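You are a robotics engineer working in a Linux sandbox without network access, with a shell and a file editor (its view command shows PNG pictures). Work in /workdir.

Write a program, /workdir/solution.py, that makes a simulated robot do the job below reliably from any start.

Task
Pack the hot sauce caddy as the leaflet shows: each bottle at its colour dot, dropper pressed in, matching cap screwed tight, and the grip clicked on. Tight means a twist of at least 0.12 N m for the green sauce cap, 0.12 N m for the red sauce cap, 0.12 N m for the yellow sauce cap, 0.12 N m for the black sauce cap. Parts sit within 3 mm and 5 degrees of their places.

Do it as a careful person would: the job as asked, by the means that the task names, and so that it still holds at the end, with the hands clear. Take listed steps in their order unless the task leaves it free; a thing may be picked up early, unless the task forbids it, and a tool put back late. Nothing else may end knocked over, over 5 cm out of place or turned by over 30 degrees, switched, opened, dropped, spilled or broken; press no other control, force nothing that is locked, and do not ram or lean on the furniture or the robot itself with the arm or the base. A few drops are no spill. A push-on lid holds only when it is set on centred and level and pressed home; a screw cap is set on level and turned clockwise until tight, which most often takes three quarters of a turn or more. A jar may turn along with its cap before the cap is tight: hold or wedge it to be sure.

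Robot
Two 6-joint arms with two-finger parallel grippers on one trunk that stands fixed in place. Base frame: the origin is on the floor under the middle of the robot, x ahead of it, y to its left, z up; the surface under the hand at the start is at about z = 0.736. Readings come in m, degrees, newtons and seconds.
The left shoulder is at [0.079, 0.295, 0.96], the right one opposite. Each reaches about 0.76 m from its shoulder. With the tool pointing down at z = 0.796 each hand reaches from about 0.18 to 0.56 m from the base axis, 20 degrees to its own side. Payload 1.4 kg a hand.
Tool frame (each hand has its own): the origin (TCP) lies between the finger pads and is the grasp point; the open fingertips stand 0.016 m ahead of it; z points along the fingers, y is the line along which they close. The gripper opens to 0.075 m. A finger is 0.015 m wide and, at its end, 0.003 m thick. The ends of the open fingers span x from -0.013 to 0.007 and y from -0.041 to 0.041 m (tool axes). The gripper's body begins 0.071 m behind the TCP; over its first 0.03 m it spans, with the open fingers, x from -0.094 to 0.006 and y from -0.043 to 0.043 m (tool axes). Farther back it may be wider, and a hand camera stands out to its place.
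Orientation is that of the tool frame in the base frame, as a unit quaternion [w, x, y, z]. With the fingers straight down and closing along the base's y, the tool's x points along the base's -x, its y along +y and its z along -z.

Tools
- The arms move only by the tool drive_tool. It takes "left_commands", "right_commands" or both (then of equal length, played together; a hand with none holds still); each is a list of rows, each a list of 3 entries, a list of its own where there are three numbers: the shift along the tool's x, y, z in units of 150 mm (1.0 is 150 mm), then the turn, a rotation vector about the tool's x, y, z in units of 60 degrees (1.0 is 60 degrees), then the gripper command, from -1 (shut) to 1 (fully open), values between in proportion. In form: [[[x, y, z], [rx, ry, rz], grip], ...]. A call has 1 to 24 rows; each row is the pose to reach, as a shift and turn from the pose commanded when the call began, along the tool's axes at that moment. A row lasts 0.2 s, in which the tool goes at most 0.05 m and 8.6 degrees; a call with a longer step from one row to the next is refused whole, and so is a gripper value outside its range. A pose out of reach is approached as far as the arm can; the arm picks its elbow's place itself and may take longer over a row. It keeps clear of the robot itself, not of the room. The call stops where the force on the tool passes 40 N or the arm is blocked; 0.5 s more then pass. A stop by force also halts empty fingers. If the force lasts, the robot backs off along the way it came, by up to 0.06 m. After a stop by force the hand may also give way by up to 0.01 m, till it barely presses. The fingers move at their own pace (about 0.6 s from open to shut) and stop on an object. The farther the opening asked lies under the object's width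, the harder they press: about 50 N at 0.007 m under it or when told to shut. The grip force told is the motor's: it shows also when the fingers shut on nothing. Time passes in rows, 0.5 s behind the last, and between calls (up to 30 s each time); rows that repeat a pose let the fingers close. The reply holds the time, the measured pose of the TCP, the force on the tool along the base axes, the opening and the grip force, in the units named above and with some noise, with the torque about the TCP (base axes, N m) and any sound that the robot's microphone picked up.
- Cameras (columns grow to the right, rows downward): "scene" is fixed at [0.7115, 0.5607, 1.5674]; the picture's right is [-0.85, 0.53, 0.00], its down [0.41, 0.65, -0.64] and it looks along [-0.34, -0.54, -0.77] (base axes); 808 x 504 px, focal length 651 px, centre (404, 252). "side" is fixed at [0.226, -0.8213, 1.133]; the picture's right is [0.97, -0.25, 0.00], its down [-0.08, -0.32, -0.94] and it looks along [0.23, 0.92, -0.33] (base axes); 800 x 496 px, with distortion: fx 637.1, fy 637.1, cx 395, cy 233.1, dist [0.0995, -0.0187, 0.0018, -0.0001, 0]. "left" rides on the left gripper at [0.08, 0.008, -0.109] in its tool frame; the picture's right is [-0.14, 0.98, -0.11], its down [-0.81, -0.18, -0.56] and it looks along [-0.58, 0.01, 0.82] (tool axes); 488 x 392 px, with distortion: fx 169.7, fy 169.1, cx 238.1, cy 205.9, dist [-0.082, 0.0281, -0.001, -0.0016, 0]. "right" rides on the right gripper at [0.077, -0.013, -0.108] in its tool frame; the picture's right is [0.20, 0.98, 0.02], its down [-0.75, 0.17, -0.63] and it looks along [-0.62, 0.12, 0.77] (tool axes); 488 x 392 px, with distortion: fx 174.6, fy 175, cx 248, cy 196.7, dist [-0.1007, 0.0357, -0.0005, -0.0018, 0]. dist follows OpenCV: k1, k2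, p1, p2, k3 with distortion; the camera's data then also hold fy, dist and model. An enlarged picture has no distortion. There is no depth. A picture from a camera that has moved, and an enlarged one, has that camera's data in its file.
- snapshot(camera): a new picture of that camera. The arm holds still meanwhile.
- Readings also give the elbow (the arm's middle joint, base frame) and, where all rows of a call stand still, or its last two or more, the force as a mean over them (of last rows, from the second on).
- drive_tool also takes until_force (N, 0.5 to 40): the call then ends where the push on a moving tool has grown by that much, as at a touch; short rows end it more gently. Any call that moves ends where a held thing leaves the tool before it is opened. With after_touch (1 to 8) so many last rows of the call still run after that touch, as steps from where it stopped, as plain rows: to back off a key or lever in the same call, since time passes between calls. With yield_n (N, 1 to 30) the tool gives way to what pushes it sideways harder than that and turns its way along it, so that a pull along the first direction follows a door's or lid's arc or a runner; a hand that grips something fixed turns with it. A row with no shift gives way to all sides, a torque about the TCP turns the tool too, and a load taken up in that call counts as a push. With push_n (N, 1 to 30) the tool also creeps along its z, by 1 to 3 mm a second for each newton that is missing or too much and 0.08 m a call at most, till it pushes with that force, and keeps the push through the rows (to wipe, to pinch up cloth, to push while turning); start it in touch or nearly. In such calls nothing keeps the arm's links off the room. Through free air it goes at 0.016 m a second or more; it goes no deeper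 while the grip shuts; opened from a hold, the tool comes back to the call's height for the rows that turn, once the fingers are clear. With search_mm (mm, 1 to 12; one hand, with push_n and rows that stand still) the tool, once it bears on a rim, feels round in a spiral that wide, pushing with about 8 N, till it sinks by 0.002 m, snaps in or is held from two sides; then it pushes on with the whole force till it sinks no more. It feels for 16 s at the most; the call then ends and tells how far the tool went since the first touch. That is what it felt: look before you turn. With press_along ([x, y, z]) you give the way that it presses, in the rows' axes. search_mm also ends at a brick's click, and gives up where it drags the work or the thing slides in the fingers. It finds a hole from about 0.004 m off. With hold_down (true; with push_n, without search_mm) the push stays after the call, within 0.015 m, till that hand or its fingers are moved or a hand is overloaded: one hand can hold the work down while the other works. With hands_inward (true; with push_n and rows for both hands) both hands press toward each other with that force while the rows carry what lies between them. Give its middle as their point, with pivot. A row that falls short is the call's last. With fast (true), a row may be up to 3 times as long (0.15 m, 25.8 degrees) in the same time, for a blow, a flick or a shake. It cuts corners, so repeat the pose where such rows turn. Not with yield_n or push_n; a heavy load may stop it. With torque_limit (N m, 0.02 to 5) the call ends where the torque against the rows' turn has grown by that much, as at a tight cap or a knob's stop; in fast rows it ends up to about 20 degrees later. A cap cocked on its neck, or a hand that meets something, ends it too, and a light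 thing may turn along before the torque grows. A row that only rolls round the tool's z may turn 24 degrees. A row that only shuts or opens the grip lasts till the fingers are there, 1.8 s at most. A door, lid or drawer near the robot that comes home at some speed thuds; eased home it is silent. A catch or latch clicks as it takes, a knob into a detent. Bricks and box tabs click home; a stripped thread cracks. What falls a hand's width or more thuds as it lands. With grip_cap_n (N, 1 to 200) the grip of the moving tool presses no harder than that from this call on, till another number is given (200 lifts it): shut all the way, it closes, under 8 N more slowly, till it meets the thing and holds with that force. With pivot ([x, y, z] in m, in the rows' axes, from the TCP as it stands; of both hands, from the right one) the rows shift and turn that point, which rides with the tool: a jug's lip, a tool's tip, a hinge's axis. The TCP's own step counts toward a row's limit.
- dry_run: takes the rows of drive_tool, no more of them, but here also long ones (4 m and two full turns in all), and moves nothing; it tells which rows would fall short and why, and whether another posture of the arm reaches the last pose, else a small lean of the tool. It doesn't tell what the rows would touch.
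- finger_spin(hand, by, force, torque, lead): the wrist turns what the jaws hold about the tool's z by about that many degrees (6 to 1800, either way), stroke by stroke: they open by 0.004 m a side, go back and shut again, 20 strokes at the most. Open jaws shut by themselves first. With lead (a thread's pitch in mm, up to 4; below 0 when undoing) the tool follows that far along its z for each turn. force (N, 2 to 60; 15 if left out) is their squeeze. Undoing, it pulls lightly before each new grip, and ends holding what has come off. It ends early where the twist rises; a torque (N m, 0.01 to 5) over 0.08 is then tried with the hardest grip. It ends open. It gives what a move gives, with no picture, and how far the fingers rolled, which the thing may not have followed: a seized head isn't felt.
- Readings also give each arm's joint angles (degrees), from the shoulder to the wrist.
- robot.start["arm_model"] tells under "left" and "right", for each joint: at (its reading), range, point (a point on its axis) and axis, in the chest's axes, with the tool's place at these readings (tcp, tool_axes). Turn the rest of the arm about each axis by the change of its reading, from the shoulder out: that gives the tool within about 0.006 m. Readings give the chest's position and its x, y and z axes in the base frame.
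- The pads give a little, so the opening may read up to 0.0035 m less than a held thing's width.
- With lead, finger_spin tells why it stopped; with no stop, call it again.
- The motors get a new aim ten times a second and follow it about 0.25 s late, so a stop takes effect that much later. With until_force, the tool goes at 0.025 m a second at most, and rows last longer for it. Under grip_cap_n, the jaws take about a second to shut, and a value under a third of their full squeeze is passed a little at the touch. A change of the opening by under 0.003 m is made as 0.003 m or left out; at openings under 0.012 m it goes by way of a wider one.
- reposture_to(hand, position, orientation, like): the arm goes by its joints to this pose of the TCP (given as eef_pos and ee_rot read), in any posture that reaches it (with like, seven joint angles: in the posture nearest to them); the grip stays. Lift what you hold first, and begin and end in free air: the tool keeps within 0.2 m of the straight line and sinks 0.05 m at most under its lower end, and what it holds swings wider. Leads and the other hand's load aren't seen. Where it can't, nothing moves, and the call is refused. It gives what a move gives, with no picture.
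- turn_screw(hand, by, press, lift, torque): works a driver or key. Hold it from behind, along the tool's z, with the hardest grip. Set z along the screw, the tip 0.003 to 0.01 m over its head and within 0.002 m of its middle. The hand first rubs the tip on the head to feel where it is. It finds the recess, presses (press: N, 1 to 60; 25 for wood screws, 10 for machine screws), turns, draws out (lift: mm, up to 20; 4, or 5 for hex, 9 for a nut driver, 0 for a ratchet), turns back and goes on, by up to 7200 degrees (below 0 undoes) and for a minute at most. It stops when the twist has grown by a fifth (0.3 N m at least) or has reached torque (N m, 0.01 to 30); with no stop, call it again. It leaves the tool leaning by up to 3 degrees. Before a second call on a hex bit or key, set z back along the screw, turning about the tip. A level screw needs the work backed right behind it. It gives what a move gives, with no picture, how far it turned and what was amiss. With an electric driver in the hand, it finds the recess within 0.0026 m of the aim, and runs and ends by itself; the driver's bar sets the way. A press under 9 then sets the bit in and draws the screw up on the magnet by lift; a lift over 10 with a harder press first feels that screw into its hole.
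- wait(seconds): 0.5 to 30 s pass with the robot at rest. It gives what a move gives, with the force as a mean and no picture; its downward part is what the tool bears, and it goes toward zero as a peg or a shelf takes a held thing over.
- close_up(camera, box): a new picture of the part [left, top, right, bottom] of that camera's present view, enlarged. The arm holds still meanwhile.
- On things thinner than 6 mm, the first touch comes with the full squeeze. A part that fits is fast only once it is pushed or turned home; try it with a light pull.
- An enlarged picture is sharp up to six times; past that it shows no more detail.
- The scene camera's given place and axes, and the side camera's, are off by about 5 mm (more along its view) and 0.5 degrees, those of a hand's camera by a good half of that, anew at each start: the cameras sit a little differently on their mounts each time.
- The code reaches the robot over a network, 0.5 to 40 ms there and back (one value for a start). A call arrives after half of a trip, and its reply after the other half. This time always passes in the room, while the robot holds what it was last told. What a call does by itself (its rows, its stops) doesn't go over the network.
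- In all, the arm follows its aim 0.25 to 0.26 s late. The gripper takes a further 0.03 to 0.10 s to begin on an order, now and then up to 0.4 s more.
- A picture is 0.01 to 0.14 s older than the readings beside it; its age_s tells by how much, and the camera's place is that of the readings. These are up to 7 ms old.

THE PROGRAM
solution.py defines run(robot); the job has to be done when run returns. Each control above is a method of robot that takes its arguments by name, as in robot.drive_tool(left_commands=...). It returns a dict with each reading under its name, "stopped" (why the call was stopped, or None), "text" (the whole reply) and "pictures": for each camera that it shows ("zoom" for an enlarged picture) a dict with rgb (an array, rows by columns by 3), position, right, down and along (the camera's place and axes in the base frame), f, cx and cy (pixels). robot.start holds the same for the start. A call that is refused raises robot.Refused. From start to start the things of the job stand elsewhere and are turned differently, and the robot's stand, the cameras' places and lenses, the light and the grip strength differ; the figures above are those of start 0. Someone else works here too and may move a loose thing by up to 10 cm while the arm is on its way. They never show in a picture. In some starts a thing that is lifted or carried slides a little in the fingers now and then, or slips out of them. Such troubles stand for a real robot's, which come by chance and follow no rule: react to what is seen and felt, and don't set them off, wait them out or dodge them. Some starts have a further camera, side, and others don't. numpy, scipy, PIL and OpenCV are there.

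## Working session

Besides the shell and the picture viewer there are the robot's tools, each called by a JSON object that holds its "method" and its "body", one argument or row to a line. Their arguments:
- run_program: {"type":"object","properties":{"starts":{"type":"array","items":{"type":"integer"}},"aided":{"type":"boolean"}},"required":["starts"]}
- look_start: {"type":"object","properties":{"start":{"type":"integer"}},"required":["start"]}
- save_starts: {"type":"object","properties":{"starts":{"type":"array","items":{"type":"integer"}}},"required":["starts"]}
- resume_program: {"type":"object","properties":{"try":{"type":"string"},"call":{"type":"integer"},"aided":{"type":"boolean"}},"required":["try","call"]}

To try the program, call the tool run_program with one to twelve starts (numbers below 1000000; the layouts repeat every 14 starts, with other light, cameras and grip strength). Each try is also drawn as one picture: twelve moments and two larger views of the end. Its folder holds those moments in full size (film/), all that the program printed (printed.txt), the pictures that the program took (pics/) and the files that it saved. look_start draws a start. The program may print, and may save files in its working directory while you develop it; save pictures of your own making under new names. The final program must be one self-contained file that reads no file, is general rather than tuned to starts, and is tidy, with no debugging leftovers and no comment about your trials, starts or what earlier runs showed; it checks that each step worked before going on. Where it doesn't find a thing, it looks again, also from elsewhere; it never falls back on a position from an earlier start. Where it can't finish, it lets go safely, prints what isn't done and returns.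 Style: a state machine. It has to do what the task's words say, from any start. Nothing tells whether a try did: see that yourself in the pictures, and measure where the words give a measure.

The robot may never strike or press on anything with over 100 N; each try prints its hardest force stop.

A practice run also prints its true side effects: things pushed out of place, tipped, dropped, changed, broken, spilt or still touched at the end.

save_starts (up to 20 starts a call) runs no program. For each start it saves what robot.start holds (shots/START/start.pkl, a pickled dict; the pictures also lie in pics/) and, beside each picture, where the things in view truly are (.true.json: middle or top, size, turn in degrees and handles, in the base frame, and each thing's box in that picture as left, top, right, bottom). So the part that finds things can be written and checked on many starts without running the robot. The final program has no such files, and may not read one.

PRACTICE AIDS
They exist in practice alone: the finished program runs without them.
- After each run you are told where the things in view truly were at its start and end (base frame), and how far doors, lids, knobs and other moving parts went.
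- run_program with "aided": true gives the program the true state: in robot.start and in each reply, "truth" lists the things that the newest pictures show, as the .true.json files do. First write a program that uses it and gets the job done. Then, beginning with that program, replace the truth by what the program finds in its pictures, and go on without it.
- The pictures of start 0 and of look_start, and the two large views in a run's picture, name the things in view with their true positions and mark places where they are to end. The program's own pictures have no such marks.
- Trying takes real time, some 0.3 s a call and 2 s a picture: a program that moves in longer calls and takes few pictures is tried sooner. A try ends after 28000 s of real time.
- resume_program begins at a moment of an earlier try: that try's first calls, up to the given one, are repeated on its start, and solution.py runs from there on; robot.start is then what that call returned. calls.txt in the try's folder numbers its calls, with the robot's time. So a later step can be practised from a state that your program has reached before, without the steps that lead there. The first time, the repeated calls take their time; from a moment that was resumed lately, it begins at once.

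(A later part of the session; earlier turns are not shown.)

```bash
cd /workdir && cat src/80_job.py
```

```text
# ---------------------------------------------------------------- the job

class State(Enum):
    SURVEY = auto()
    CADDY = auto()
    DOTS = auto()
    DIVIDERS = auto()
    BOTTLES = auto()
    DROPPERS = auto()
    CAPS = auto()
    TIGHTEN = auto()
    GRIP = auto()
    INSPECT = auto()
    RECOVER = auto()
    GIVE_UP = auto()
    DONE = auto()


class Job:
    """The state machine. Each state does one piece of work, checks it, and names the next state."""

    TRIES, TROUBLES = 10, 25

    def __init__(self, robot):
        self.robot, self.station = robot, Station(robot)
        self.worker = Worker(self.station)
        self.planner = self.worker.planner
        self.tries, self.troubles, self.eyes = Counter(), 0, []
        self.berth, self.votes = None, np.zeros((len(CELLS), len(COLOURS)))

    def run(self, state=State.SURVEY):
        while state is not State.DONE:
            checkpoint(self, state)  # DEV
            try:
                state = getattr(self, state.name.lower())()
            except (Trouble, self.robot.Refused) as trouble:
                print(f"{state.name}: {trouble}")
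                debug("TROUBLE", state.name, trouble)  # DEV
                self.troubles += 1
                if state is State.GIVE_UP:
                    break
                state = State.RECOVER if self.troubles < self.TROUBLES else State.GIVE_UP
        print("Not done: " + ", ".join(self.undone()) if self.undone() else "The caddy is packed.")

    def undone(self):
        return [f"{part} (not tight)" if part.fitted else str(part) for part in self.station.parts
                if part.base and not part.done]

    def survey(self):
        """Looks over the table from a new vantage, checks what is known and searches for what isn't."""
        station, worker, first = self.station, self.worker, not self.eyes
        for arm in station.arms:
            arm.opening = arm.opening if arm.held else 0.04
            worker.travel(arm, self.planner.vantage(arm, station.workspace(0.1), self.eyes[-6:]))
            self.eyes.append(arm.mount.world()[:3, 3])
            if first:
                station.calibrate_mount(arm)
        worker.arm = None
        for part in station.known():
            if part.kind.grasps and part.known and not part.done and part.frame.parent not in station.arms:
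                self.check_on(part)
        missing = [part for part in station.parts if not part.found]
        if any(part.kind.grasps for part in missing):
            search = Search(station)
            for part in missing:
                search.find(part)
                debug("found" if part.found else "MISSING", versus(station, part))  # DEV
        again = first and not all(part.found for part in station.parts if part.kind.grasps)
        return State.SURVEY if again else State.CADDY

    def check_on(self, part):
        """Looks for a loose part at and near its last place, and notes if it is gone."""
        station = self.station
        if not self.worker.sight(part):
            part.frame.loosen(spread(5, 4, 0.25 / part.radius, 0.3 / part.radius) * (part.kind not in GROUNDED))
            part.found = station.locate(part, station.photograph(part, []), least=2) > 0
        if part is station.caddy and not part.found and not station.low.entered:
            part.fitted = False
        if part.entered and not (part.found and part.in_seat()):
            part.entered = part.fitted = False
            station.attach(part, station.table, spread(1, 1, 2, 2))

    def caddy(self):
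        """Brings the caddy to where both hands can work on it."""
        caddy, worker = self.station.caddy, self.worker
        if not caddy.found:
            raise Trouble("the caddy isn't in sight")
        if not caddy.fitted:
            if caddy.frame.parent is self.station.table:
                self.berth = self.planner.berthing()
                debug("berth %.1f" % self.berth.cost, self.berth.goal[:3, 3] / MM, heading(self.berth.goal[:3, 0]) / DEG) if np.isfinite(self.berth.cost) else 0  # DEV
                worker.take(caddy, self.berth)
            worker.engage(self.berth.arm)
            worker.put_down(self.berth.goal)
            caddy.fitted, worker.arm = True, None
        return State.DOTS

    def dots(self):
        """Reads the colour dots on the caddy's floor and walls, and so gives each bottle its place."""
        station, caddy = self.station, self.station.caddy
        if any(bottle.place[:2].any() for bottle in station.bottles):
            return State.DIVIDERS
        views = station.photograph(caddy, [])
        for votes, cell in zip(self.votes, CELLS):
            colours = station.colours(apply(caddy.sized, DOTS * (*cell, 1)), views)
            votes += np.bincount(np.argmax([likeness(colours, colour) for colour in COLOURS], 0), minlength=len(COLOURS))
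        orders = sorted((self.votes[order, range(len(order))].sum(), order)
                        for order in itertools.permutations(range(len(CELLS))))
        debug("dots", self.votes.tolist(), orders[-2:])  # DEV
        if orders[-1][0] - orders[-2][0] < 8:
            raise Trouble("the colour dots can't be told apart")
        for bottle, k in zip(station.bottles, orders[-1][1]):
            bottle.place[:2] = np.multiply(CELLS[k], (DOT_X, DOT_Y))
        return State.DIVIDERS

    def dividers(self):
        return State.DIVIDERS if self.fit_next([self.station.low, self.station.tall]) else State.BOTTLES

    def bottles(self):
        return State.BOTTLES if self.fit_next(self.easiest_first(self.station.bottles)) else State.DROPPERS

    def droppers(self):
        return State.DROPPERS if self.fit_next(self.easiest_first(self.station.droppers)) else State.CAPS

    def caps(self):
        if any(cap.fitted and not cap.tight for cap in self.station.caps):
            return State.TIGHTEN
        return State.CAPS if self.fit_next(self.easiest_first(self.station.caps)) else State.GRIP

    def tighten(self):
        """One hand holds a bottle while the other screws its cap tight."""
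        worker, cap = self.worker, next(cap for cap in self.station.caps if cap.fitted and not cap.tight)
        self.count_try(cap)
        bottle, plan = cap.base, self.planner.screwing(cap)
        if not np.isfinite(plan.cost):
            raise Trouble(f"the hands can't get at the {cap}")
        debug("screwing", cap, plan.turner.side, "cost %.1f slant %.0f stroke %d" % (plan.cost, 180 - tilt_of(plan.stroke[0]) / DEG, 5 * len(plan.stroke) - 5))  # DEV
        worker.grasp(bottle, plan)
        worker.screw(cap, plan)
        worker.arm = plan.arm
        worker.let_go()
        worker.require(bottle.base, bottle)
        self.judge(bottle)
        return State.BOTTLES

    def grip(self):
        return State.GRIP if self.fit_next([self.station.grip]) else State.INSPECT

    def inspect(self):
        """With the hands clear, checks once more what may have shifted."""
        station, worker = self.station, self.worker
        for arm in station.arms:
            worker.stand_aside(arm)
        worker.sight(station.caddy)
        for part in (station.tall, station.grip, *station.bottles):
            if worker.sight(part):
                self.judge(part)
        return State.DIVIDERS if self.undone() else State.DONE

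    def recover(self):
        """Backs the hands off, the upper one first, and notes what they have lost."""
        station, worker = self.station, self.worker
        station.call("wait", seconds=1)
        station.mishaps += [arm.world() for arm in station.arms]
        for arm in sorted(station.arms, key=lambda arm: -arm.world()[2, 3]):
            worker.arm, part = arm, arm.held
            arm.regain_aim()
            if part and arm.gap < min(0.5 * arm.width, 3 * MM):
                debug("LOST", part)  # DEV
                station.attach(part, station.table, spread(1, 1, 1, 1))
                part.found, arm.held = False, None
            if arm.held:
                worker.draw_back()
            else:
                worker.let_go()
                if station.caddy.found:
                    worker.stand_aside(arm)
        worker.arm = None
        return State.CADDY if any(arm.held for arm in station.arms) and worker.sight(station.caddy) else State.SURVEY

    def give_up(self):
        """Lets go safely and takes the hands clear."""
        for arm in sorted(self.station.arms, key=lambda arm: -arm.world()[2, 3]):
            self.worker.arm = arm
            arm.regain_aim()
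            self.worker.put_aside() if arm.held else self.worker.let_go()
            self.worker.stand_aside(arm)
        return State.DONE

    # fitting one part

    @staticmethod
    def easiest_first(parts):
        return sorted(parts, key=lambda part: (not isinstance(part.frame.parent, Arm), not part.entered, not part.found,
                                               tilt_of(part.pose) > 10 * DEG, part.centre[0]))

    def count_try(self, part):
        self.tries[part] += 1
        if self.tries[part] > self.TRIES:
            self.troubles = self.TROUBLES
            raise Trouble(f"the {part} has been tried too often")

    def fit_next(self, parts):
        """Has one go at the first of some parts that isn't in its place; tells whether there was one."""
        worker, part = self.worker, next((part for part in parts if not part.fitted), None)
        if not part:
            return False
        self.count_try(part)
        if not part.found:
            raise Trouble(f"the {part} isn't in sight")
        if part.entered and part.fitting.clicks:
            worker.push_home(part)
        elif self.fetch(part):
            worker.insert()
        self.judge(part)
        return True

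    def fetch(self, part):
        """Takes a part so that it can go to its seat, or else makes that easier; tells which."""
        worker, planner = self.worker, self.planner
        for arm in self.station.arms:
            if arm.held:
                worker.engage(arm)
                afresh = self.tries[part] % 3 == 0 and part.kind is not TALL_DIVIDER
                if arm.held is part and not afresh and np.isfinite(planner.seating(arm)).any():
                    return True
                worker.put_aside()
        direct = planner.delivery(part)
        if direct.cost > 4 and self.make_way(part):
            return False
        plan = direct if direct.cost < 7 or part.entered else min(direct, planner.staging(part), key=lambda p: p.cost)
        debug("fetch", part, "direct %.1f plan %.1f" % (direct.cost, plan.cost), *((plan.arm.side, plan.hold[:3, 3] / MM, "slant %.0f" % (180 - tilt_of(plan.hold) / DEG), "goal", plan.goal[:3, 3] / MM, plan.goal[2, :3]) if np.isfinite(plan.cost) else ()))  # DEV
        worker.take(part, plan)
        if plan is not direct:
            worker.put_down(plan.goal)
        return plan is direct

    def make_way(self, part):
        """Moves a loose neighbour aside if a part is much easier to take without it; tells whether it did."""
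        station, effort = self.station, self.planner.effort(part)
        for other in station.known():
            loose = other.base and not other.entered and other not in (part, station.tall, station.low)
            if loose and norm((other.centre - part.centre)[:2]) < 0.14:
                if Planner(station, without=other).effort(part) < min(effort - 2.5, 0.7 * effort):
                    plan = self.planner.staging(other, shun=(part, station.caddy))
                    debug("make way", other, plan.cost)  # DEV
                    if np.isfinite(plan.cost):
                        self.worker.take(other, plan)
                        self.worker.put_down(plan.goal)
                        return True
        return False

    def judge(self, part):
        """Notes whether a part sits well, and if so, ties it to its seat."""
        misfit, seat = part.misfit(), part.seat
        home = part.clicked or misfit.above < (0.9 if part.fitting.clicks else 2.4) * MM
        part.entered = part.entered and part.in_seat()
        centred = misfit.aside < np.interp(self.tries[part], (3, 8), (2 * MM, 2.8 * MM))
        part.fitted = part.entered and home and centred and misfit.tilt < 4 * DEG
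        debug("judge", part, part.fitted, offset(part))  # DEV
        if part.fitted and part.kind is not TALL_DIVIDER:
            aside = (inv(seat) @ part.pose)[:3, 3] * [1, 1, 0] * (part.kind is BOTTLE)
            self.station.attach(part, part.base.frame, part.play / 3, seat @ pose(p=aside))
        elif not part.entered:
            self.station.attach(part, self.station.table, spread(1, 1, 1, 1))


def run(robot):
    Job(robot).run()
```

```bash
cd /workdir && cat src/70_skills.py
```

```text
# ---------------------------------------------------------------- moving, taking and setting down

IN_HAND = np.array([1.5 * MM, 0.4 * MM, 1.5 * MM, 0.7 * DEG, 2.5 * DEG, 0.7 * DEG])
TIGHT = 0.22  # N m; well over what is asked, as the reading is rough


class Worker:
    """The skills that all steps share. One arm works while the other stands aside and watches."""

    def __init__(self, station):
        self.station, self.planner, self.arm, self.turn = station, Planner(station), None, np.eye(4)

    # moving

    def travel(self, arm, goal):
        if arm.lost_aim:
            arm.regain_aim()
        path, pace = [arm.q], 0.025 if arm.held else 0.034
        for q in self.planner.route(arm, goal):
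            share = np.linspace(0, 1, int(arm.sweep(path[-1], q) / pace) + 3)[1:, None]
            path += list(path[-1] + (q - path[-1]) * (share - np.sin(2 * np.pi * share) / 10))
        arm.follow(path)

    def stand_aside(self, arm):
        points = apply(self.station.caddy.pose, corners((-0.07, 0, 0.07), (-0.07, 0, 0.07), (0.05, 0.12, 0.19)))
        self.travel(arm, self.planner.vantage(arm, points))

    def engage(self, arm):
        if self.arm is not arm:
            self.stand_aside(self.station.partner(arm))
        self.arm = arm

    def glide(self, T, pace=0.012, **options):
        """Moves the tool straight to a pose."""
        arm, start = self.arm, self.arm.world()
        turn, shift = to_rotvec(T[:3, :3] @ start[:3, :3].T), T[:3, 3] - start[:3, 3]
        shares = np.linspace(0, 1, int(max(norm(shift), 0.15 * norm(turn)) / pace) + 2)[1:]
        arm.follow([arm.solve(pose(to_matrix(turn * s) @ start[:3, :3], start[:3, 3] + shift * s)) for s in shares],
                   **options)

    def set_fingers(self, opening, force=200):
        self.arm.opening = min(opening, WIDEST)
        self.arm.send([self.arm.q + self.arm.lead(self.arm.q, 0) + self.arm.push] * 5, grip_cap_n=force)

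    def let_go(self, rise=0.045):
        """Stops pressing, opens the fingers a little and raises the hand."""
        arm = self.arm
        arm.follow([arm.q] * 2, rest=0)
        arm.held = None
        self.set_fingers(max(arm.opening, arm.gap + LEAVING_GAP + 2 * MM) if arm.opening < arm.gap else arm.opening)
        self.glide(lifted(arm.world(), 0.02), 0.007)
        arm.follow(np.linspace(arm.q, self.planner.raised(arm, arm.q, rise - 0.02), 3)[1:])

    def draw_back(self):
        """Lifts the held part out of its seat or off what it touches, and looks which way round it is."""
        arm, part = self.arm, self.arm.held
        if part.base and part.in_seat():
            self.glide(shifted(arm.world(), (part.depth - part.misfit().above) * UP), 0.005)
        arm.follow(np.linspace(arm.q, self.planner.raised(arm, arm.q, 0.02), 4)[1:])
        if part.kind.mouth and self.sight(part):
            self.station.find_mouth(part)

    # seeing

    def sight(self, part, looseness=1.0):
        """Locates a part that may have shifted a little, also by what is fitted to it; tells whether it is there."""
        station = self.station
        play = IN_HAND if part.frame.parent in station.arms else part.play
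        tops = [top for top in station.caps + station.droppers if top.base is part and top.fitted][:1]
        for times in (looseness, 3):
            part.frame.loosen(play * times)
            if any(station.look(*tops, part)):
                return True
        return False

    def require(self, *parts, looseness=1.0):
        """Locates parts; for a fitted one that can't be seen, its base will do."""
        for part in parts:
            while not self.sight(part, looseness):
                if not (part.base and part.fitted):
                    raise Trouble(f"the {part} isn't where it was")
                part = part.base

    # taking

    def grasp(self, part, plan):
        """Brings the open hand over a part, makes sure that the part is still there, and shuts the fingers on it."""
        self.engage(plan.arm)
        arm = self.arm
        arm.opening = min(plan.width + TAKING_GAP, WIDEST)
        self.travel(arm, self.planner.raised(arm, arm.solve(part.pose @ plan.hold), 0.045))
        self.require(part)
        self.glide(lifted(part.pose @ plan.hold, 0.025), 0.008, free=True)
        self.glide(part.pose @ plan.hold, 0.006, free=True)
        if part.kind.small:
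            self.require(part, looseness=0.1)
        self.pinch(part, part.pose @ plan.hold, plan.width)
        debug("grasp", versus(self.station, part), "gap %.1f of %.1f" % (arm.gap / MM, plan.width / MM))  # DEV

    def pinch(self, part, tool, width, force=200):
        """Shuts the fingers on a part once the tool has got to a pose."""
        if self.arm.settle(tool, 0.8 * MM, tries=7) > 3.5 * MM:
            raise Trouble(f"the hand doesn't get to the {part}")
        self.set_fingers(0, force)
        if not -4.5 * MM < self.arm.gap - width < 3 * MM:
            raise Trouble(f"the fingers missed the {part}")

    def hold(self, part, plan):
        """Notes that the fingers have centred a part between them."""
        arm = self.arm
        T = inv(arm.world()) @ part.pose
        pinch, R = apply(plan.hold, [PAD])[0], swing(T[:3, :3] @ plan.hold[:3, 1], [0, 1, 0]) @ T[:3, :3]
        T = pose(R, apply(T, [pinch])[0] * [1, 0, 1] - R @ pinch)
        self.station.attach(part, arm, IN_HAND, arm.world() @ T)
        arm.held, arm.width, part.entered = part, arm.gap, False

    def take(self, part, plan):
        if not np.isfinite(plan.cost):
            raise Trouble(f"no hand can move the {part}")
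        self.grasp(part, plan)
        if part.kind in (CADDY, BOTTLE, CAP) and not part.entered:
            self.station.spots.append(part.spot())
        self.hold(part, plan)
        T = part.frame.T  # DEV
        self.glide(lifted(self.arm.world(), plan.rise), 0.006)
        self.require(part, looseness=0)
        debug("held", versus(self.station, part), to_rotvec(part.frame.T[:3, :3] @ T[:3, :3].T) / DEG, (part.frame.T - T)[:3, 3] / MM)  # DEV

    # setting down

    def tool_for(self, goal):
        """The tool pose that puts the held part at a pose."""
        return goal @ inv(self.arm.held.frame.local())

    def cheapest(self, costs):
        """Which goal, and which turn of the held part about its axis, has the least of some costs."""
        if not np.isfinite(costs).any():
            raise Trouble(f"the {self.arm.held} can't be set down as it is held")
        best = costs.min(1).argmin()
        return best, self.arm.held.kind.turns[costs[best].argmin()]

    def put_down(self, goal):
        """Sets the held part down at a pose in the table's frame."""
        station, arm, part = self.station, self.arm, self.arm.held
        goal = goal @ self.cheapest(self.planner.leaving(arm, [station.table.world() @ goal], 0.012))[1]
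        self.travel(arm, arm.solve(self.tool_for(shifted(station.table.world() @ goal, 0.018 * UP))))
        self.sight(part)
        goal = station.table.world() @ goal
        self.glide(self.tool_for(shifted(goal, 5 * MM * UP)), 0.005, free=True)
        arm.settle(self.tool_for(shifted(goal, 5 * MM * UP)), MM, self.foot(), tries=6)
        self.glide(self.tool_for(shifted(goal, -2 * MM * UP)), 0.003)
        station.attach(part, station.table, spread(2, 0, 0, 2) if part.kind in GROUNDED else spread(2, 1, 1, 2), goal)
        self.let_go()
        self.require(part)
        debug("put down", versus(station, part))  # DEV

    def put_aside(self):
        """Puts the held part on the free spot that suits the arm best, upright if it can."""
        stops = self.planner.stops(self.arm.held)
        best, _ = self.cheapest(self.planner.leaving(self.arm, stops, 0.012) - 4 * stops[:, 2:3, 2])
        self.put_down(inv(self.station.table.world()) @ stops[best])

    def foot(self):
        """Points round the lower end of the held part, in the tool's axes."""
        part = self.arm.held
        x, y, _ = part.shape.vertices.max(0) * part.scale
        return apply(part.frame.local(), corners((-x, x), (-y, y), (0,)))

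    def over_seat(self, height, aside=(0, 0, 0)):
        """The tool pose that has the held part over its seat."""
        return self.tool_for(self.arm.held.seat @ pose(p=aside + height * UP) @ self.turn)

    def swing_down(self, depth):
        return np.eye(6)[1] * depth / self.arm.levers(self.arm.q, self.foot().mean(0))[1]

    def poise(self, entry, tries=12):
        """Holds the part just off a tool pose, so that the shoulder alone can swing it down there."""
        arm, foot = self.arm, self.foot()
        q = arm.rough_solve(entry)
        above = arm.predict(q - self.swing_down(2.5 * MM))
        way = unit((apply(above, foot) - apply(arm.predict(q), foot)).mean(0))
        return arm.settle(above, arm.held.fitting.play * MM, foot, 0.8 * way, tries)

    def line_up(self):
        """Holds the part over its seat, by sight."""
        arm, part = self.arm, self.arm.held
        off_divider = (part.place + part.base.place) * MM * (0, 0.3, 0)
        self.travel(arm, self.planner.raised(arm, arm.solve(self.over_seat(part.depth, off_divider)), 0.018))
        for attempt in range(4):
            self.require(part.base, part, looseness=1 / (1 + 4 * attempt))
            miss = self.poise(self.over_seat(part.depth), 0)
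            debug("line_up", "%.2f" % (miss / MM), versus(self.station, part), "||", versus(self.station, part.base))  # DEV
            if miss < 2 * part.fitting.play * MM:
                break
            if not attempt:
                self.glide(self.over_seat(part.depth + 0.009), 0.004, free=True)
            self.poise(self.over_seat(part.depth))

    def peck(self, tries=8):
        """Dips the held part at the opening of its seat, a little elsewhere each time, until it goes in."""
        arm, part = self.arm, self.arm.held
        for attempt in range(tries):
            aside = part.fitting.play * MM * np.sqrt(max(attempt - 1, 0)) * rot(2, 2.4 * attempt)[:, 0]
            if self.poise(self.over_seat(part.depth, aside)) > 2.5 * MM:
                continue
            for dip in (4.5 * MM, 5.5 * MM):
                over = max(part.misfit().above - part.depth, 0)
                arm.follow(np.linspace(arm.q, arm.q + self.swing_down(over + dip), 4)[1:])
                debug("peck", attempt, offset(part), "of %.1f" % (part.depth / MM), arm.force)  # DEV
                misfit = part.misfit()
                if misfit.above < part.depth - min(2.5 * MM, 0.35 * part.depth) and misfit.aside < 5 * MM:
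                    return
            arm.follow([arm.q - self.swing_down(3.5 * MM)])
        raise Trouble(f"the {part} doesn't enter its seat")

    def press(self, part, most):
        """Presses down on a part; on one that clicks home, harder and harder till it does."""
        arm, clicks = self.arm, part.fitting.clicks
        for force in np.linspace(0, most, most // 3 + 1)[1:] if clicks else [most]:
            arm.follow([arm.q] * 3, arm.exerting(arm.q, -force * UP, part.centre))
            debug("press %d" % force, offset(part), arm.force, self.station.sounds)  # DEV
            if clicks and any("snap" in sound or "click" in sound for sound in self.station.sounds):
                part.clicked = True
                return

    def insert(self):
        """Puts the held part into its seat and lets go."""
        arm, part = self.arm, self.arm.held
        releases = part.releases
        if part.in_seat():
            best, self.turn = 0, pose(rot(2, heading((inv(part.seat) @ part.pose)[:3, 0])))
        else:
            best, self.turn = self.cheapest(self.planner.seating(arm))
            self.line_up()
            self.peck()
        self.station.sounds.clear()
        if part.kind is BOTTLE:
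            self.glide(self.over_seat(2.5 * MM), 0.004)
            self.require(part.base, part, looseness=0.5)
            arm.settle(self.over_seat(2.5 * MM), 0.7 * MM, self.foot(), tries=6)
        if not part.fitting.clicks:
            self.glide(self.over_seat(releases[best]), 0.004)
        if not part.fitting.clicks and not best:
            self.glide(self.over_seat(-2 * MM), 0.004)
        if part.fitting.force and not best:
            self.press(part, part.fitting.force)
        debug("down", offset(part), arm.force)  # DEV
        if part.misfit().above > releases[best] + 0.012:
            raise Trouble(f"the {part} is stuck on its way in")
        self.station.attach(part, part.base.frame, spread(1, 1.5 + 3 * best, 1, 1), shifted(part.pose, -releases[best] * UP))
        part.entered = True
        self.let_go()
        self.require(part.base, part)
        debug("inserted", offset(part), versus(self.station, part), "||", versus(self.station, part.base))  # DEV

    def push_home(self, part):
        """Presses a part that stands in its seat with the tips of the shut fingers."""
        touches = from_above(0, 0, part.kind.height / MM, 0, slants=SLANTS[SLANTS >= 0])
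        plan = self.planner.transfer(part, [part.pose], 0.02, 0, grasps=touches)
        if not np.isfinite(plan.cost):
            raise Trouble(f"no hand can press the {part}")
        self.engage(plan.arm)
        arm = self.arm
        arm.opening = 0
        self.travel(arm, self.planner.raised(arm, arm.solve(part.pose @ plan.hold), 0.02))
        self.require(part.base, part)
        self.glide(shifted(part.pose @ plan.hold, 3 * MM * UP), 0.005, free=True)
        arm.settle(shifted(part.pose @ plan.hold, 3 * MM * UP), 0.6 * MM)
        self.station.sounds.clear()
        self.glide(shifted(part.pose @ plan.hold, -MM * UP), 0.003)
        self.press(part, 33)
        self.let_go()
        part.frame.loosen(spread(0.3, 2, 1, 0))
        self.require(part.base, part)

    # screwing

    def twist(self):
        """The torque about the upright that the tool meets."""
        return np.mean([self.station.call("wait", seconds=0.5)[self.arm.side + "_ft_torque"][2] for _ in range(3)])

    def screw(self, cap, plan):
        """Turns a cap stroke by stroke, with a grip that slips before the thread can strip, till it is tight."""
        station, arm, force, width = self.station, plan.turner, 20, CAP_GRASPS[0].width * cap.scale
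        self.arm, arm.opening = arm, width + RETURN_GAP
        stroke = shifted(plan.stroke, cap.pose[:3, 3])
        self.travel(arm, self.planner.raised(arm, arm.solve(stroke[0]), 0.035))
        self.require(cap.base, looseness=0.5)
        stroke = shifted(plan.stroke, cap.pose[:3, 3])
        arm.settle(arm.predict(self.planner.raised(arm, arm.solve(stroke[0]), 0.02)), MM, tries=4)
        self.glide(stroke[0], 0.006, free=True)
        arm.settle(stroke[0], 0.8 * MM, tries=4)
        arm.follow([arm.solve(T) for T in stroke])
        idle = self.twist()
        for _ in range(int(1500 * DEG / STROKE_STEP / (len(stroke) - 1))):
            arm.follow([arm.solve(T) for T in stroke[::-1]], free=True)
            cap.frame.loosen(spread(0.1, 0.8, 0.1, 0))
            cap.base.frame.loosen(spread(0.7, 0, 0.2, 0))
            station.look(cap)
            stroke = shifted(plan.stroke, cap.pose[:3, 3])
            down = cap.misfit().above < (SCREWED_DOWN + 1.5 - cap.place[2]) * MM * cap.scale
            force += 4 * down
            self.pinch(cap, stroke[0], width, force)
            path = [arm.solve(T) for T in stroke]
            arm.follow(path, [arm.exerting(q, -8 * UP, cap.centre) for q in path])
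            twist = arm.torque[2] - idle
            twist = self.twist() - idle if twist > 0.7 * TIGHT else twist
            debug("stroke", offset(cap), "force %d twist %.2f idle %.2f gap %.1f" % (force, twist, idle, arm.gap / MM), arm.force, versus(station, cap).split("|")[-1], versus(station, cap.base).split("|")[-1])  # DEV
            arm.follow([arm.q] * 2, rest=0)
            self.set_fingers(width + RETURN_GAP)
            if down and twist > TIGHT:
                cap.tight, cap.place[2] = True, SCREWED_DOWN
                break
        self.let_go()
        self.stand_aside(arm)
```

```bash
cd /workdir && cat src/00_base.py src/40_arm.py
```

```text
"""Packs the hot sauce caddy: dividers, bottles, droppers, caps and the grip."""
import contextlib
import itertools
import os
from collections import Counter, namedtuple
from enum import Enum, auto
from functools import cache, cached_property
from types import SimpleNamespace

os.environ.setdefault("OPENBLAS_NUM_THREADS", "1")

import cv2
import numpy as np
from scipy.sparse.csgraph import dijkstra
from scipy.spatial import ConvexHull
from scipy.spatial.transform import Rotation

cv2.setNumThreads(1)

MM = 1e-3
DEG = np.pi / 180
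UP = np.array([0.0, 0.0, 1.0])
inv = np.linalg.inv


# ---------------------------------------------------------------- geometry

def norm(v):
    return np.linalg.norm(v, axis=-1)


def unit(v):
    v = np.asarray(v, float)
    return v / np.maximum(norm(v), 1e-12)[..., None]


def wrap(angle):
    return (angle + np.pi) % (2 * np.pi) - np.pi


def heading(v):
    return np.arctan2(v[..., 1], v[..., 0])


def rot(axis, angle):
    """Rotation matrices about the x (0), y (1) or z (2) axis."""
    angle = np.asarray(angle, float)
    R = np.zeros(angle.shape + (3, 3))
    i, j = (axis + 1) % 3, (axis + 2) % 3
    R[..., axis, axis] = 1
    R[..., i, i] = R[..., j, j] = np.cos(angle)
    R[..., j, i] = np.sin(angle)
    R[..., i, j] = -np.sin(angle)
    return R


def to_matrix(rotvec):
    return Rotation.from_rotvec(rotvec).as_matrix()


def to_rotvec(R):
    return Rotation.from_matrix(R).as_rotvec()


def swing(a, b):
    """The smallest rotation that takes direction a to direction b."""
    axis = np.cross(a, b)
    angle = np.arctan2(norm(axis), np.dot(a, b))
    if norm(axis) < 1e-9:
        axis = np.cross(a, [0.6, 0.8, 0.0])
    return to_matrix(unit(axis) * angle)


def pose(R=np.eye(3), p=(0, 0, 0)):
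    R, p = np.asarray(R, float), np.asarray(p, float)
    T = np.zeros(np.broadcast_shapes(R.shape[:-2], p.shape[:-1]) + (4, 4))
    T[..., :3, :3], T[..., :3, 3], T[..., 3, 3] = R, p, 1
    return T


def shifted(T, by):
    return pose(T[..., :3, :3], T[..., :3, 3] + by)


def apply(T, points):
    """Points (n, 3) moved by one pose or by each of several."""
    return np.asarray(points) @ np.swapaxes(T[..., :3, :3], -1, -2) + T[..., None, :3, 3]


def tilt_of(T):
    return np.arccos(np.clip(T[..., 2, 2], -1, 1))


def cross_matrix(v):
    return np.array([[0, -v[2], v[1]], [v[2], 0, -v[0]], [-v[1], v[0], 0]])


def circle(count):
    a = np.arange(count) * 2 * np.pi / count
    return np.stack([np.cos(a), np.sin(a), 0 * a], -1)


def corners(x, y, z):
    return np.array(list(itertools.product(x, y, z)), float)


# ---------------------------------------------------------------- arms

WIDEST = 0.075


class Trouble(Exception):
    """A step went wrong and has to be taken up afresh."""


class Arm:
    """One arm: its kinematics, the errors of its readings, and how it is driven.

    The arm is also the frame of its tool. Its errors are six joint offsets, a shift, the sag of
    four joints under gravity, and six small joint errors that fade as the arm moves on.
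    """

    LOW = np.array([-147, -87, 17, -87.6, 3, -117.5]) * DEG
    HIGH = np.array([172, 117, 174, 87.6, 177, 117.5]) * DEG
    SPARE = np.array([1, 2, 12, 1.2, 1.5, 1.5]) * DEG
    STIFFNESS = np.array([80, 80, 80, 11, 10, 10])
    FRICTION = np.array([0.37, 1.12, 0.84, 0.62, 0.5, 0.5]) * DEG
    BACKLASH = np.array([0.135, 0.04, 0.01, 0.03, 0.07, 0.05]) * DEG
    JITTER = np.array([0.05, 0.05, 0.05, 0.08, 0.1, 0.08]) * DEG
    SCATTER = np.array([0.11, 0.16, 0.22, 0.17, 0.11, 0.11]) * DEG
    HAND = np.array([0.044, 0, 0.1662])

    def __init__(self, station, side):
        self.station, self.side, self.estimator = station, side, station.estimator
        self.sign = -1 if side == "left" else 1
        self.base = np.array([0.06, -0.3 * self.sign, 0.96])
        self.slots = self.estimator.add(self, 19)
        self.errors = np.r_[np.zeros(9), np.array([1, 0.5, 3.3, 10]) * DEG, np.zeros(6)]
        self.estimator.reset(self.slots, np.r_[np.array([0.5, 0.6, 0.5, 2.8, 1.8, 1.8]) * DEG, [5 * MM] * 3,
                                               np.array([0.6, 1, 2.5, 15]) * DEG, self.JITTER])
        home = self.joints_for(pose(DOWN, (0.33, -0.18 * self.sign, 0.9)))
        self.slide = -self.jacobian(home)[:3] @ self.bending(home) * (np.arange(19) < 13)
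        self.slide[:, 6:9] = np.eye(3)

        start = station.robot.start
        mount = inv(self.pose_in(start)) @ camera_pose(start["pictures"][side])
        self.mount = Frame(self.estimator, self, mount, spread(3.2, 4.5, 0.3, 0.3))
        self.fingers = [Body(finger_shape(u), self) for u in (-1, 1)]
        self.palm, self.stalk, self.wrist = (Body(s, self) for s in (palm_shape(), camera_shape(mount), wrist_shape()))
        fine, coarse = (self.fingers[1].shape.cloud(spacing * MM) for spacing in (5, 13))
        self.finger_points = np.vstack([fine[fine[:, 2] > -0.02], coarse[coarse[:, 2] <= -0.02]])
        self.palm_points = np.vstack([body.shape.cloud(18 * MM) for body in (self.palm, self.stalk)])
        self.wrist_points = self.wrist.shape.cloud(24 * MM)

        self.held, self.width, self.opening, self.lost_aim = None, 0.0, WIDEST, True
        self.push, self.sense, self.extra = np.zeros(6), np.zeros(6), np.zeros((2, 6))
        self.aim = self.q = self.joints_for(self.pose_in(start))
        self.read(start)

    # kinematics as the motors read them

    def forward(self, q):
        R = rot(2, self.sign * q[..., 0])
        p = self.base + R @ [0.02, 0, 0]
        for joint, link in ((1, [0, 0, 0.264]), (2, [-0.06, 0, 0.245]), (3, [0, 0, 0.074])):
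            R = R @ rot(1, q[..., joint])
            p = p + R @ link
        R = R @ rot(0, self.sign * (q[..., 4] - np.pi / 2)) @ rot(2, self.sign * q[..., 5])
        return pose(R, p + R @ self.HAND)

    def joints_for(self, T):
        wrist = T[..., :3, 3] - T[..., :3, :3] @ self.HAND - self.base
        turn = heading(wrist)
        M = rot(2, -turn) @ T[..., :3, :3]
        pitch = np.arctan2(M[..., 0, 2], M[..., 2, 2]) % (2 * np.pi)
        out, up = norm(wrist[..., :2]) - 0.02 - 0.074 * np.sin(pitch), wrist[..., 2] - 0.074 * np.cos(pitch)
        upper, fore = 0.264, np.hypot(0.06, 0.245)
        bend = np.arccos(np.clip((out ** 2 + up ** 2 - upper ** 2 - fore ** 2) / (2 * upper * fore), -1, 1))
        shoulder = np.arctan2(out, up) - np.arctan2(fore * np.sin(bend), upper + fore * np.cos(bend))
        elbow = bend + np.arctan2(0.06, 0.245)
        yaw, roll = -np.arcsin(np.clip(M[..., 1, 2], -1, 1)), np.arctan2(M[..., 1, 0], M[..., 1, 1])
        return np.stack([self.sign * turn, shoulder, elbow, pitch - shoulder - elbow,
                         self.sign * yaw + np.pi / 2, self.sign * roll], -1)

    def spine(self, q):
        """Points along the arm, from the shoulder to the fingers."""
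        upper = rot(2, self.sign * q[..., 0]) @ rot(1, q[..., 1]) @ [0, 0, 0.27]
        hand = np.moveaxis(apply(self.forward(q), [-self.HAND * [1, 1, 1.5], -0.3 * self.HAND]), -2, 0)
        joints = [self.base + 0 * upper, self.base + upper, *hand]
        return np.concatenate([np.linspace(a, b, 5, axis=-2)[..., 1:, :] for a, b in zip(joints, joints[1:])], -2)

    def jacobian(self, q):
        T, moved = self.forward(q), self.forward(q + 1e-6 * np.eye(6))
        return np.hstack([moved[:, :3, 3] - T[:3, 3], to_rotvec(moved[:, :3, :3] @ T[:3, :3].T)]).T / 1e-6

    def levers(self, q, middle=(-0.04, 0, -0.14)):
        """The lever about each joint of the hand's weight, or of another that rides on the tool."""
        heights = self.forward(q[..., None, :] + 1e-6 * np.eye(7, 6))[..., 2, :] @ [*middle, 1]
        return (heights[..., 6:] - heights[..., :6]) / 1e-6

    def elbow(self, q):
        """The elbow's angle as it is read or as the tool's true place asks for, whichever is straighter."""
        return np.minimum(q[..., 2], self.joints_for(shifted(self.forward(q), self.slide @ self.errors))[..., 2])

    def slack(self, q):
        """How far the joints are from their nearest limit."""
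        room = np.minimum(q - self.LOW, self.HIGH - q)
        room[..., 2] = np.minimum(room[..., 2], self.elbow(q) - self.LOW[2])
        return (room - self.SPARE).min(-1)

    @staticmethod
    def sweep(a, b):
        """About how far the hand's farthest point travels between two sets of joints."""
        step = b - a
        return np.hypot(norm(step * [0.45, 0.3, 0.25, 0.05, 0.2, 0.12]), 0.2 * step[..., 1:4].sum(-1))

    # the true pose

    def bending(self, q):
        return np.hstack([np.eye(6), np.zeros((6, 3)), np.diag(self.levers(q))[:, 1:5], np.eye(6)])

    def world(self):
        errors = self.errors + self.estimator.x[self.slots]
        if not np.array_equal(errors, self._errors):
            T = self.forward(self.q + self.bent @ errors - self.BACKLASH * self.sense)
            self._errors, self._world = errors, shifted(T, self.slide @ errors)
        return self._world

    def twist(self):
        M = np.zeros((6, len(self.estimator.x)))
        M[:, self.slots] = self._twist
        return M

    def absorb(self):
        self.errors = self.errors + self.estimator.x[self.slots]

    def offsets(self, q):
        """True joint angles less their readings."""
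        return self.errors[:6] + self.errors[13:] + self.levers(q) * np.pad(self.errors[9:13], 1)

    def rough_solve(self, T):
        """The joint readings that put the tool truly at each pose, but for the backlash."""
        q = self.joints_for(shifted(T, -self.slide @ self.errors))
        return q - self.offsets(q)

    def solve(self, T):
        q = self.rough_solve(T)
        step = q + self.BACKLASH * self.sense - self.q
        return q + self.BACKLASH * np.where(np.abs(step) > 0.02 * DEG, np.sign(step), self.sense)

    def predict(self, q):
        """About where the tool truly is at joint readings."""
        return shifted(self.forward(q + self.offsets(q)), self.slide @ self.errors)

    def hides(self, points, eye, grow):
        """Whether the upper arm or the forearm lies between each point and the eye."""
        links = self._links - eye
        along = unit(points - eye) @ links.T
        aside = np.sum(links ** 2, 1) - along ** 2
        return ((aside < (0.042 + grow) ** 2) & (along > 0) & (along < norm(points - eye)[:, None])).any(1)

    def exerting(self, q, force, at):
        """The lead of the joints' aim that exerts a force at a point."""
        return self.jacobian(q).T @ np.r_[force, np.cross(at - self.predict(q)[:3, 3], force)] / self.STIFFNESS

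    def unrolled(self, q):
        """The wrist's frame in the tool's axes."""
        return pose(rot(2, -self.sign * q[..., 5]), -self.HAND * [1, 0, 0])

    def hand_at(self, q, opening):
        """The bodies of the hand as they would stand at joint readings."""
        table = self.station.table
        tool = inv(table.world()) @ self.predict(q)
        offsets = [pose(p=(0, -opening / 2, 0)), pose(p=(0, opening / 2, 0)), np.eye(4), np.eye(4), self.unrolled(q)]
        return [Body(body.shape, table, tool @ offset)
                for body, offset in zip([*self.fingers, self.palm, self.stalk, self.wrist], offsets)]

    def hand_cloud(self, q, opening):
        """Points on the hand at joint readings."""
        finger, tool = self.finger_points + [0, opening / 2, 0], self.predict(q)
        return np.concatenate([apply(tool, np.vstack([finger, finger * [1, -1, 1], self.palm_points])),
                               apply(tool @ self.unrolled(q), self.wrist_points)], -2)

    def cloud(self, q):
        """Points on the hand as it is now, and on what it holds, at joint readings."""
        if not self.held:
            return self.hand_cloud(q, max(self.opening, self.gap))
        load = apply(self.predict(q) @ inv(self.world()) @ self.held.sized, self.held.kind.cloud)
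        return np.concatenate([self.hand_cloud(q, self.gap), load], -2)

    # readings and commands

    def pose_in(self, reply):
        R = Rotation.from_quat(np.roll(reply[self.side + "_ee_rot"], -1)).as_matrix()
        return pose(R, reply[self.side + "_eef_pos"])

    def read(self, reply):
        q, T = np.delete(reply[self.side + "_joint angles"], 2) * DEG, self.pose_in(reply)
        F = shifted(self.forward(q), reply["chest position"] - self.base * UP)
        weights = np.repeat([1 / 1.4e-4, 1 / 0.002], 3)
        J = self.jacobian(q)
        miss = np.r_[T[:3, 3] - F[:3, 3], to_rotvec(T[:3, :3] @ F[:3, :3].T)]
        q += np.linalg.solve(J.T * weights ** 2 @ J + np.eye(6) / (0.1 * DEG) ** 2, J.T @ (weights ** 2 * miss))
        keep = np.exp(-np.abs(q - self.q).sum() / (60 * DEG))
        self.errors[13:] *= keep
        self.estimator.fade(slice(self.slots.start + 13, self.slots.stop), keep, self.JITTER)
        self.sense = np.clip(self.sense + (q - self.q) / self.BACKLASH, -1, 1)
        self.q, self.bent, self._errors, self._links = q, self.bending(q), None, self.spine(q)[:8]
        J[:3] += cross_matrix(T[:3, 3]) @ J[3:]
        self._twist = J @ self.bent + np.pad(self.slide, ((0, 3), (0, 0)))
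        self.gap = reply[self.side + "_finger_gap"]
        if reply.get("stopped") or f"{self.side} hand out of reach" in reply.get("text", ""):
            self.aim, self.lost_aim = q, True
        self.torque = np.array(reply[self.side + "_ft_torque"])
        self.force = np.array(reply.get(self.side + "_mean force") or reply[self.side + "_force"])
        self.wrist.offset = self.unrolled(q)
        for u, finger in zip((-1, 1), self.fingers):
            finger.offset = pose(p=(0, u * (self.gap + MM) / 2, 0))

    def commands(self, aims):
        """Joint aims as the argument that the robot takes."""
        grip = float(np.clip(2 * self.opening / WIDEST - 1, -1, 1))
        return {self.side + "_commands": [[(T[:3, 3] / 0.15).tolist(), (to_rotvec(T[:3, :3]) / (60 * DEG)).tolist(), grip]
                                          for T in inv(self.forward(self.aim)) @ self.forward(np.array(aims))]}

    def send(self, aims, **options):
        """Plays rows of joint aims."""
        aims, rows = np.clip(aims, self.LOW, self.HIGH), []
        for a, b in zip([self.aim, *aims], aims):
            step = inv(self.forward(a)) @ self.forward(b)
            count = int(max(norm(step[:3, 3]) / 0.045, norm(to_rotvec(step[:3, :3])) / (7.7 * DEG))) + 1
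            rows += list(np.linspace(a, b, count + 1)[1:])
        for first in range(0, len(rows), 24):
            chunk = rows[first:first + 24]
            reply = self.station.call("drive_tool", **self.commands(chunk), **options)
            if reply["stopped"] or "out of reach" in reply["text"]:
                raise Trouble(f"the {self.side} arm was stopped: {reply['stopped'] or 'out of reach'}")
            self.aim = chunk[-1]

    def regain_aim(self):
        """After a stop the commanded pose is only roughly known; an absolute move makes it exact again."""
        aim = np.clip(self.q, self.LOW + DEG, self.HIGH - DEG)
        T = self.forward(aim)
        with contextlib.suppress(self.station.robot.Refused):
            self.station.call("reposture_to", hand=self.side, position=T[:3, 3].tolist(),
                              orientation=np.roll(Rotation.from_matrix(T[:3, :3]).as_quat(), 1).tolist(),
                              like=np.insert(aim / DEG, 2, 0).tolist())
            self.aim, self.lost_aim = aim, False
        debug("regain", self.side, "REFUSED" * self.lost_aim, (self.q - aim) / DEG)  # DEV

    def lead(self, q, sense):
        """How far the aim has to lie ahead of joints that slide in the given sense, or stand."""
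        width = self.FRICTION.copy()
        width[1] *= np.clip(self.levers(q)[1] / 0.35, 0.5, 1.6)
        lead = sense * width + (self.extra[0] * (1 - sense) + self.extra[1] * (1 + sense)) / 2
        if self.held:
            middle = apply(self.held.frame.T, [self.held.shape.centre * self.held.scale])[0]
            lead -= self.held.kind.weight * self.held.scale ** 3 * self.levers(q, middle) / self.STIFFNESS
        return lead

    def follow(self, path, push=np.zeros(6), shy=0.0, rest=2, free=False):
        """Takes the joints along a path, leading each by its friction; push is a further lead that presses.

        After a move through free air, the leads are corrected by where the joints have stopped.
        """
        aims, start, anchor, sense = [], self.q, self.q, np.zeros(6)
        for q, ahead in zip(path, [*path[1:], path[-1]]):
            moving = np.abs(ahead - anchor) > 0.02 * DEG
            sense, anchor = np.where(moving, np.sign(ahead - anchor), sense), np.where(moving, ahead, anchor)
            aims.append(q + self.lead(q, sense) - shy * sense * self.SCATTER)
        pushes = np.linspace(self.push, push, len(aims) + 1)[1:] if np.ndim(push) == 1 else np.array(push)
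        self.push = pushes[-1]
        self.send([*(aims + pushes), *[aims[-1] + self.push] * rest])
        debug_move(self, start, path, sense, shy, free)  # DEV
        if free:
            miss = np.clip(self.aim - self.q - self.lead(self.q, sense), -3 * self.SCATTER, 3 * self.SCATTER)
            stuck = np.abs(self.q - start) < 0.03 * DEG
            miss[stuck] = (sense * np.maximum(sense * miss, 1.2 * self.SCATTER))[stuck]
            self.extra = np.clip(self.extra + 0.4 * miss * [sense < 0, sense > 0], -0.9 * DEG, 0.9 * DEG)

    def settle(self, T, tolerance, points=0.02 * circle(4), lenient=UP * 0.5, tries=12):
        """Moves as few joints as will do until points that ride on the tool are where pose T puts them.

        The longer the vector lenient, the less a miss along it counts. Gives the miss that is left.
        """
        weights = np.eye(3) - np.outer(lenient, lenient)
        for attempt in range(tries + 1):
            here = apply(self.world(), points)
            miss = (apply(T, points) - here) @ weights
            worst = norm(miss).max()
            trail = [*trail, worst / MM] if attempt else [worst / MM]  # DEV
            if worst < tolerance or attempt == tries:
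                debug("  settle", np.array(trail)) if attempt else 0  # DEV
                return worst
            if attempt == 4 and worst > 2 * MM:
                self.regain_aim()
            if attempt == 6 and worst > 5 * MM:
                raise Trouble(f"something holds the {self.side} hand back")
            if worst > 3 * MM:
                self.follow(np.linspace(self.q, self.solve(T), 4)[1:], rest=1, free=True)
                continue
            J = self.jacobian(self.q).T[:, None]
            A = ((J[..., :3] + np.cross(J[..., 3:], here - self.world()[:3, 3])) @ weights).reshape(6, -1).T
            options = [(np.inf, (0,) * 6)]
            for used in list(itertools.product((0, 1), repeat=6))[1:]:
                B = A * used
                step = np.linalg.solve(B.T @ B + 0.03 ** 2 * np.eye(6), B.T @ miss.ravel())
                if self.slack(self.q + step) > min(self.slack(self.q), -0.3 * DEG) - 1e-6:
                    left = np.sum((B @ step - miss.ravel()) ** 2) + 0.1 * np.sum((B * self.SCATTER) ** 2)
                    options.append((left, tuple(step)))
            step = np.array(min(options)[1])
            step += self.BACKLASH * (np.sign(step) - self.sense) * (step != 0)
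            self.follow([self.q + step], shy=0.4, rest=1, free=True)
```

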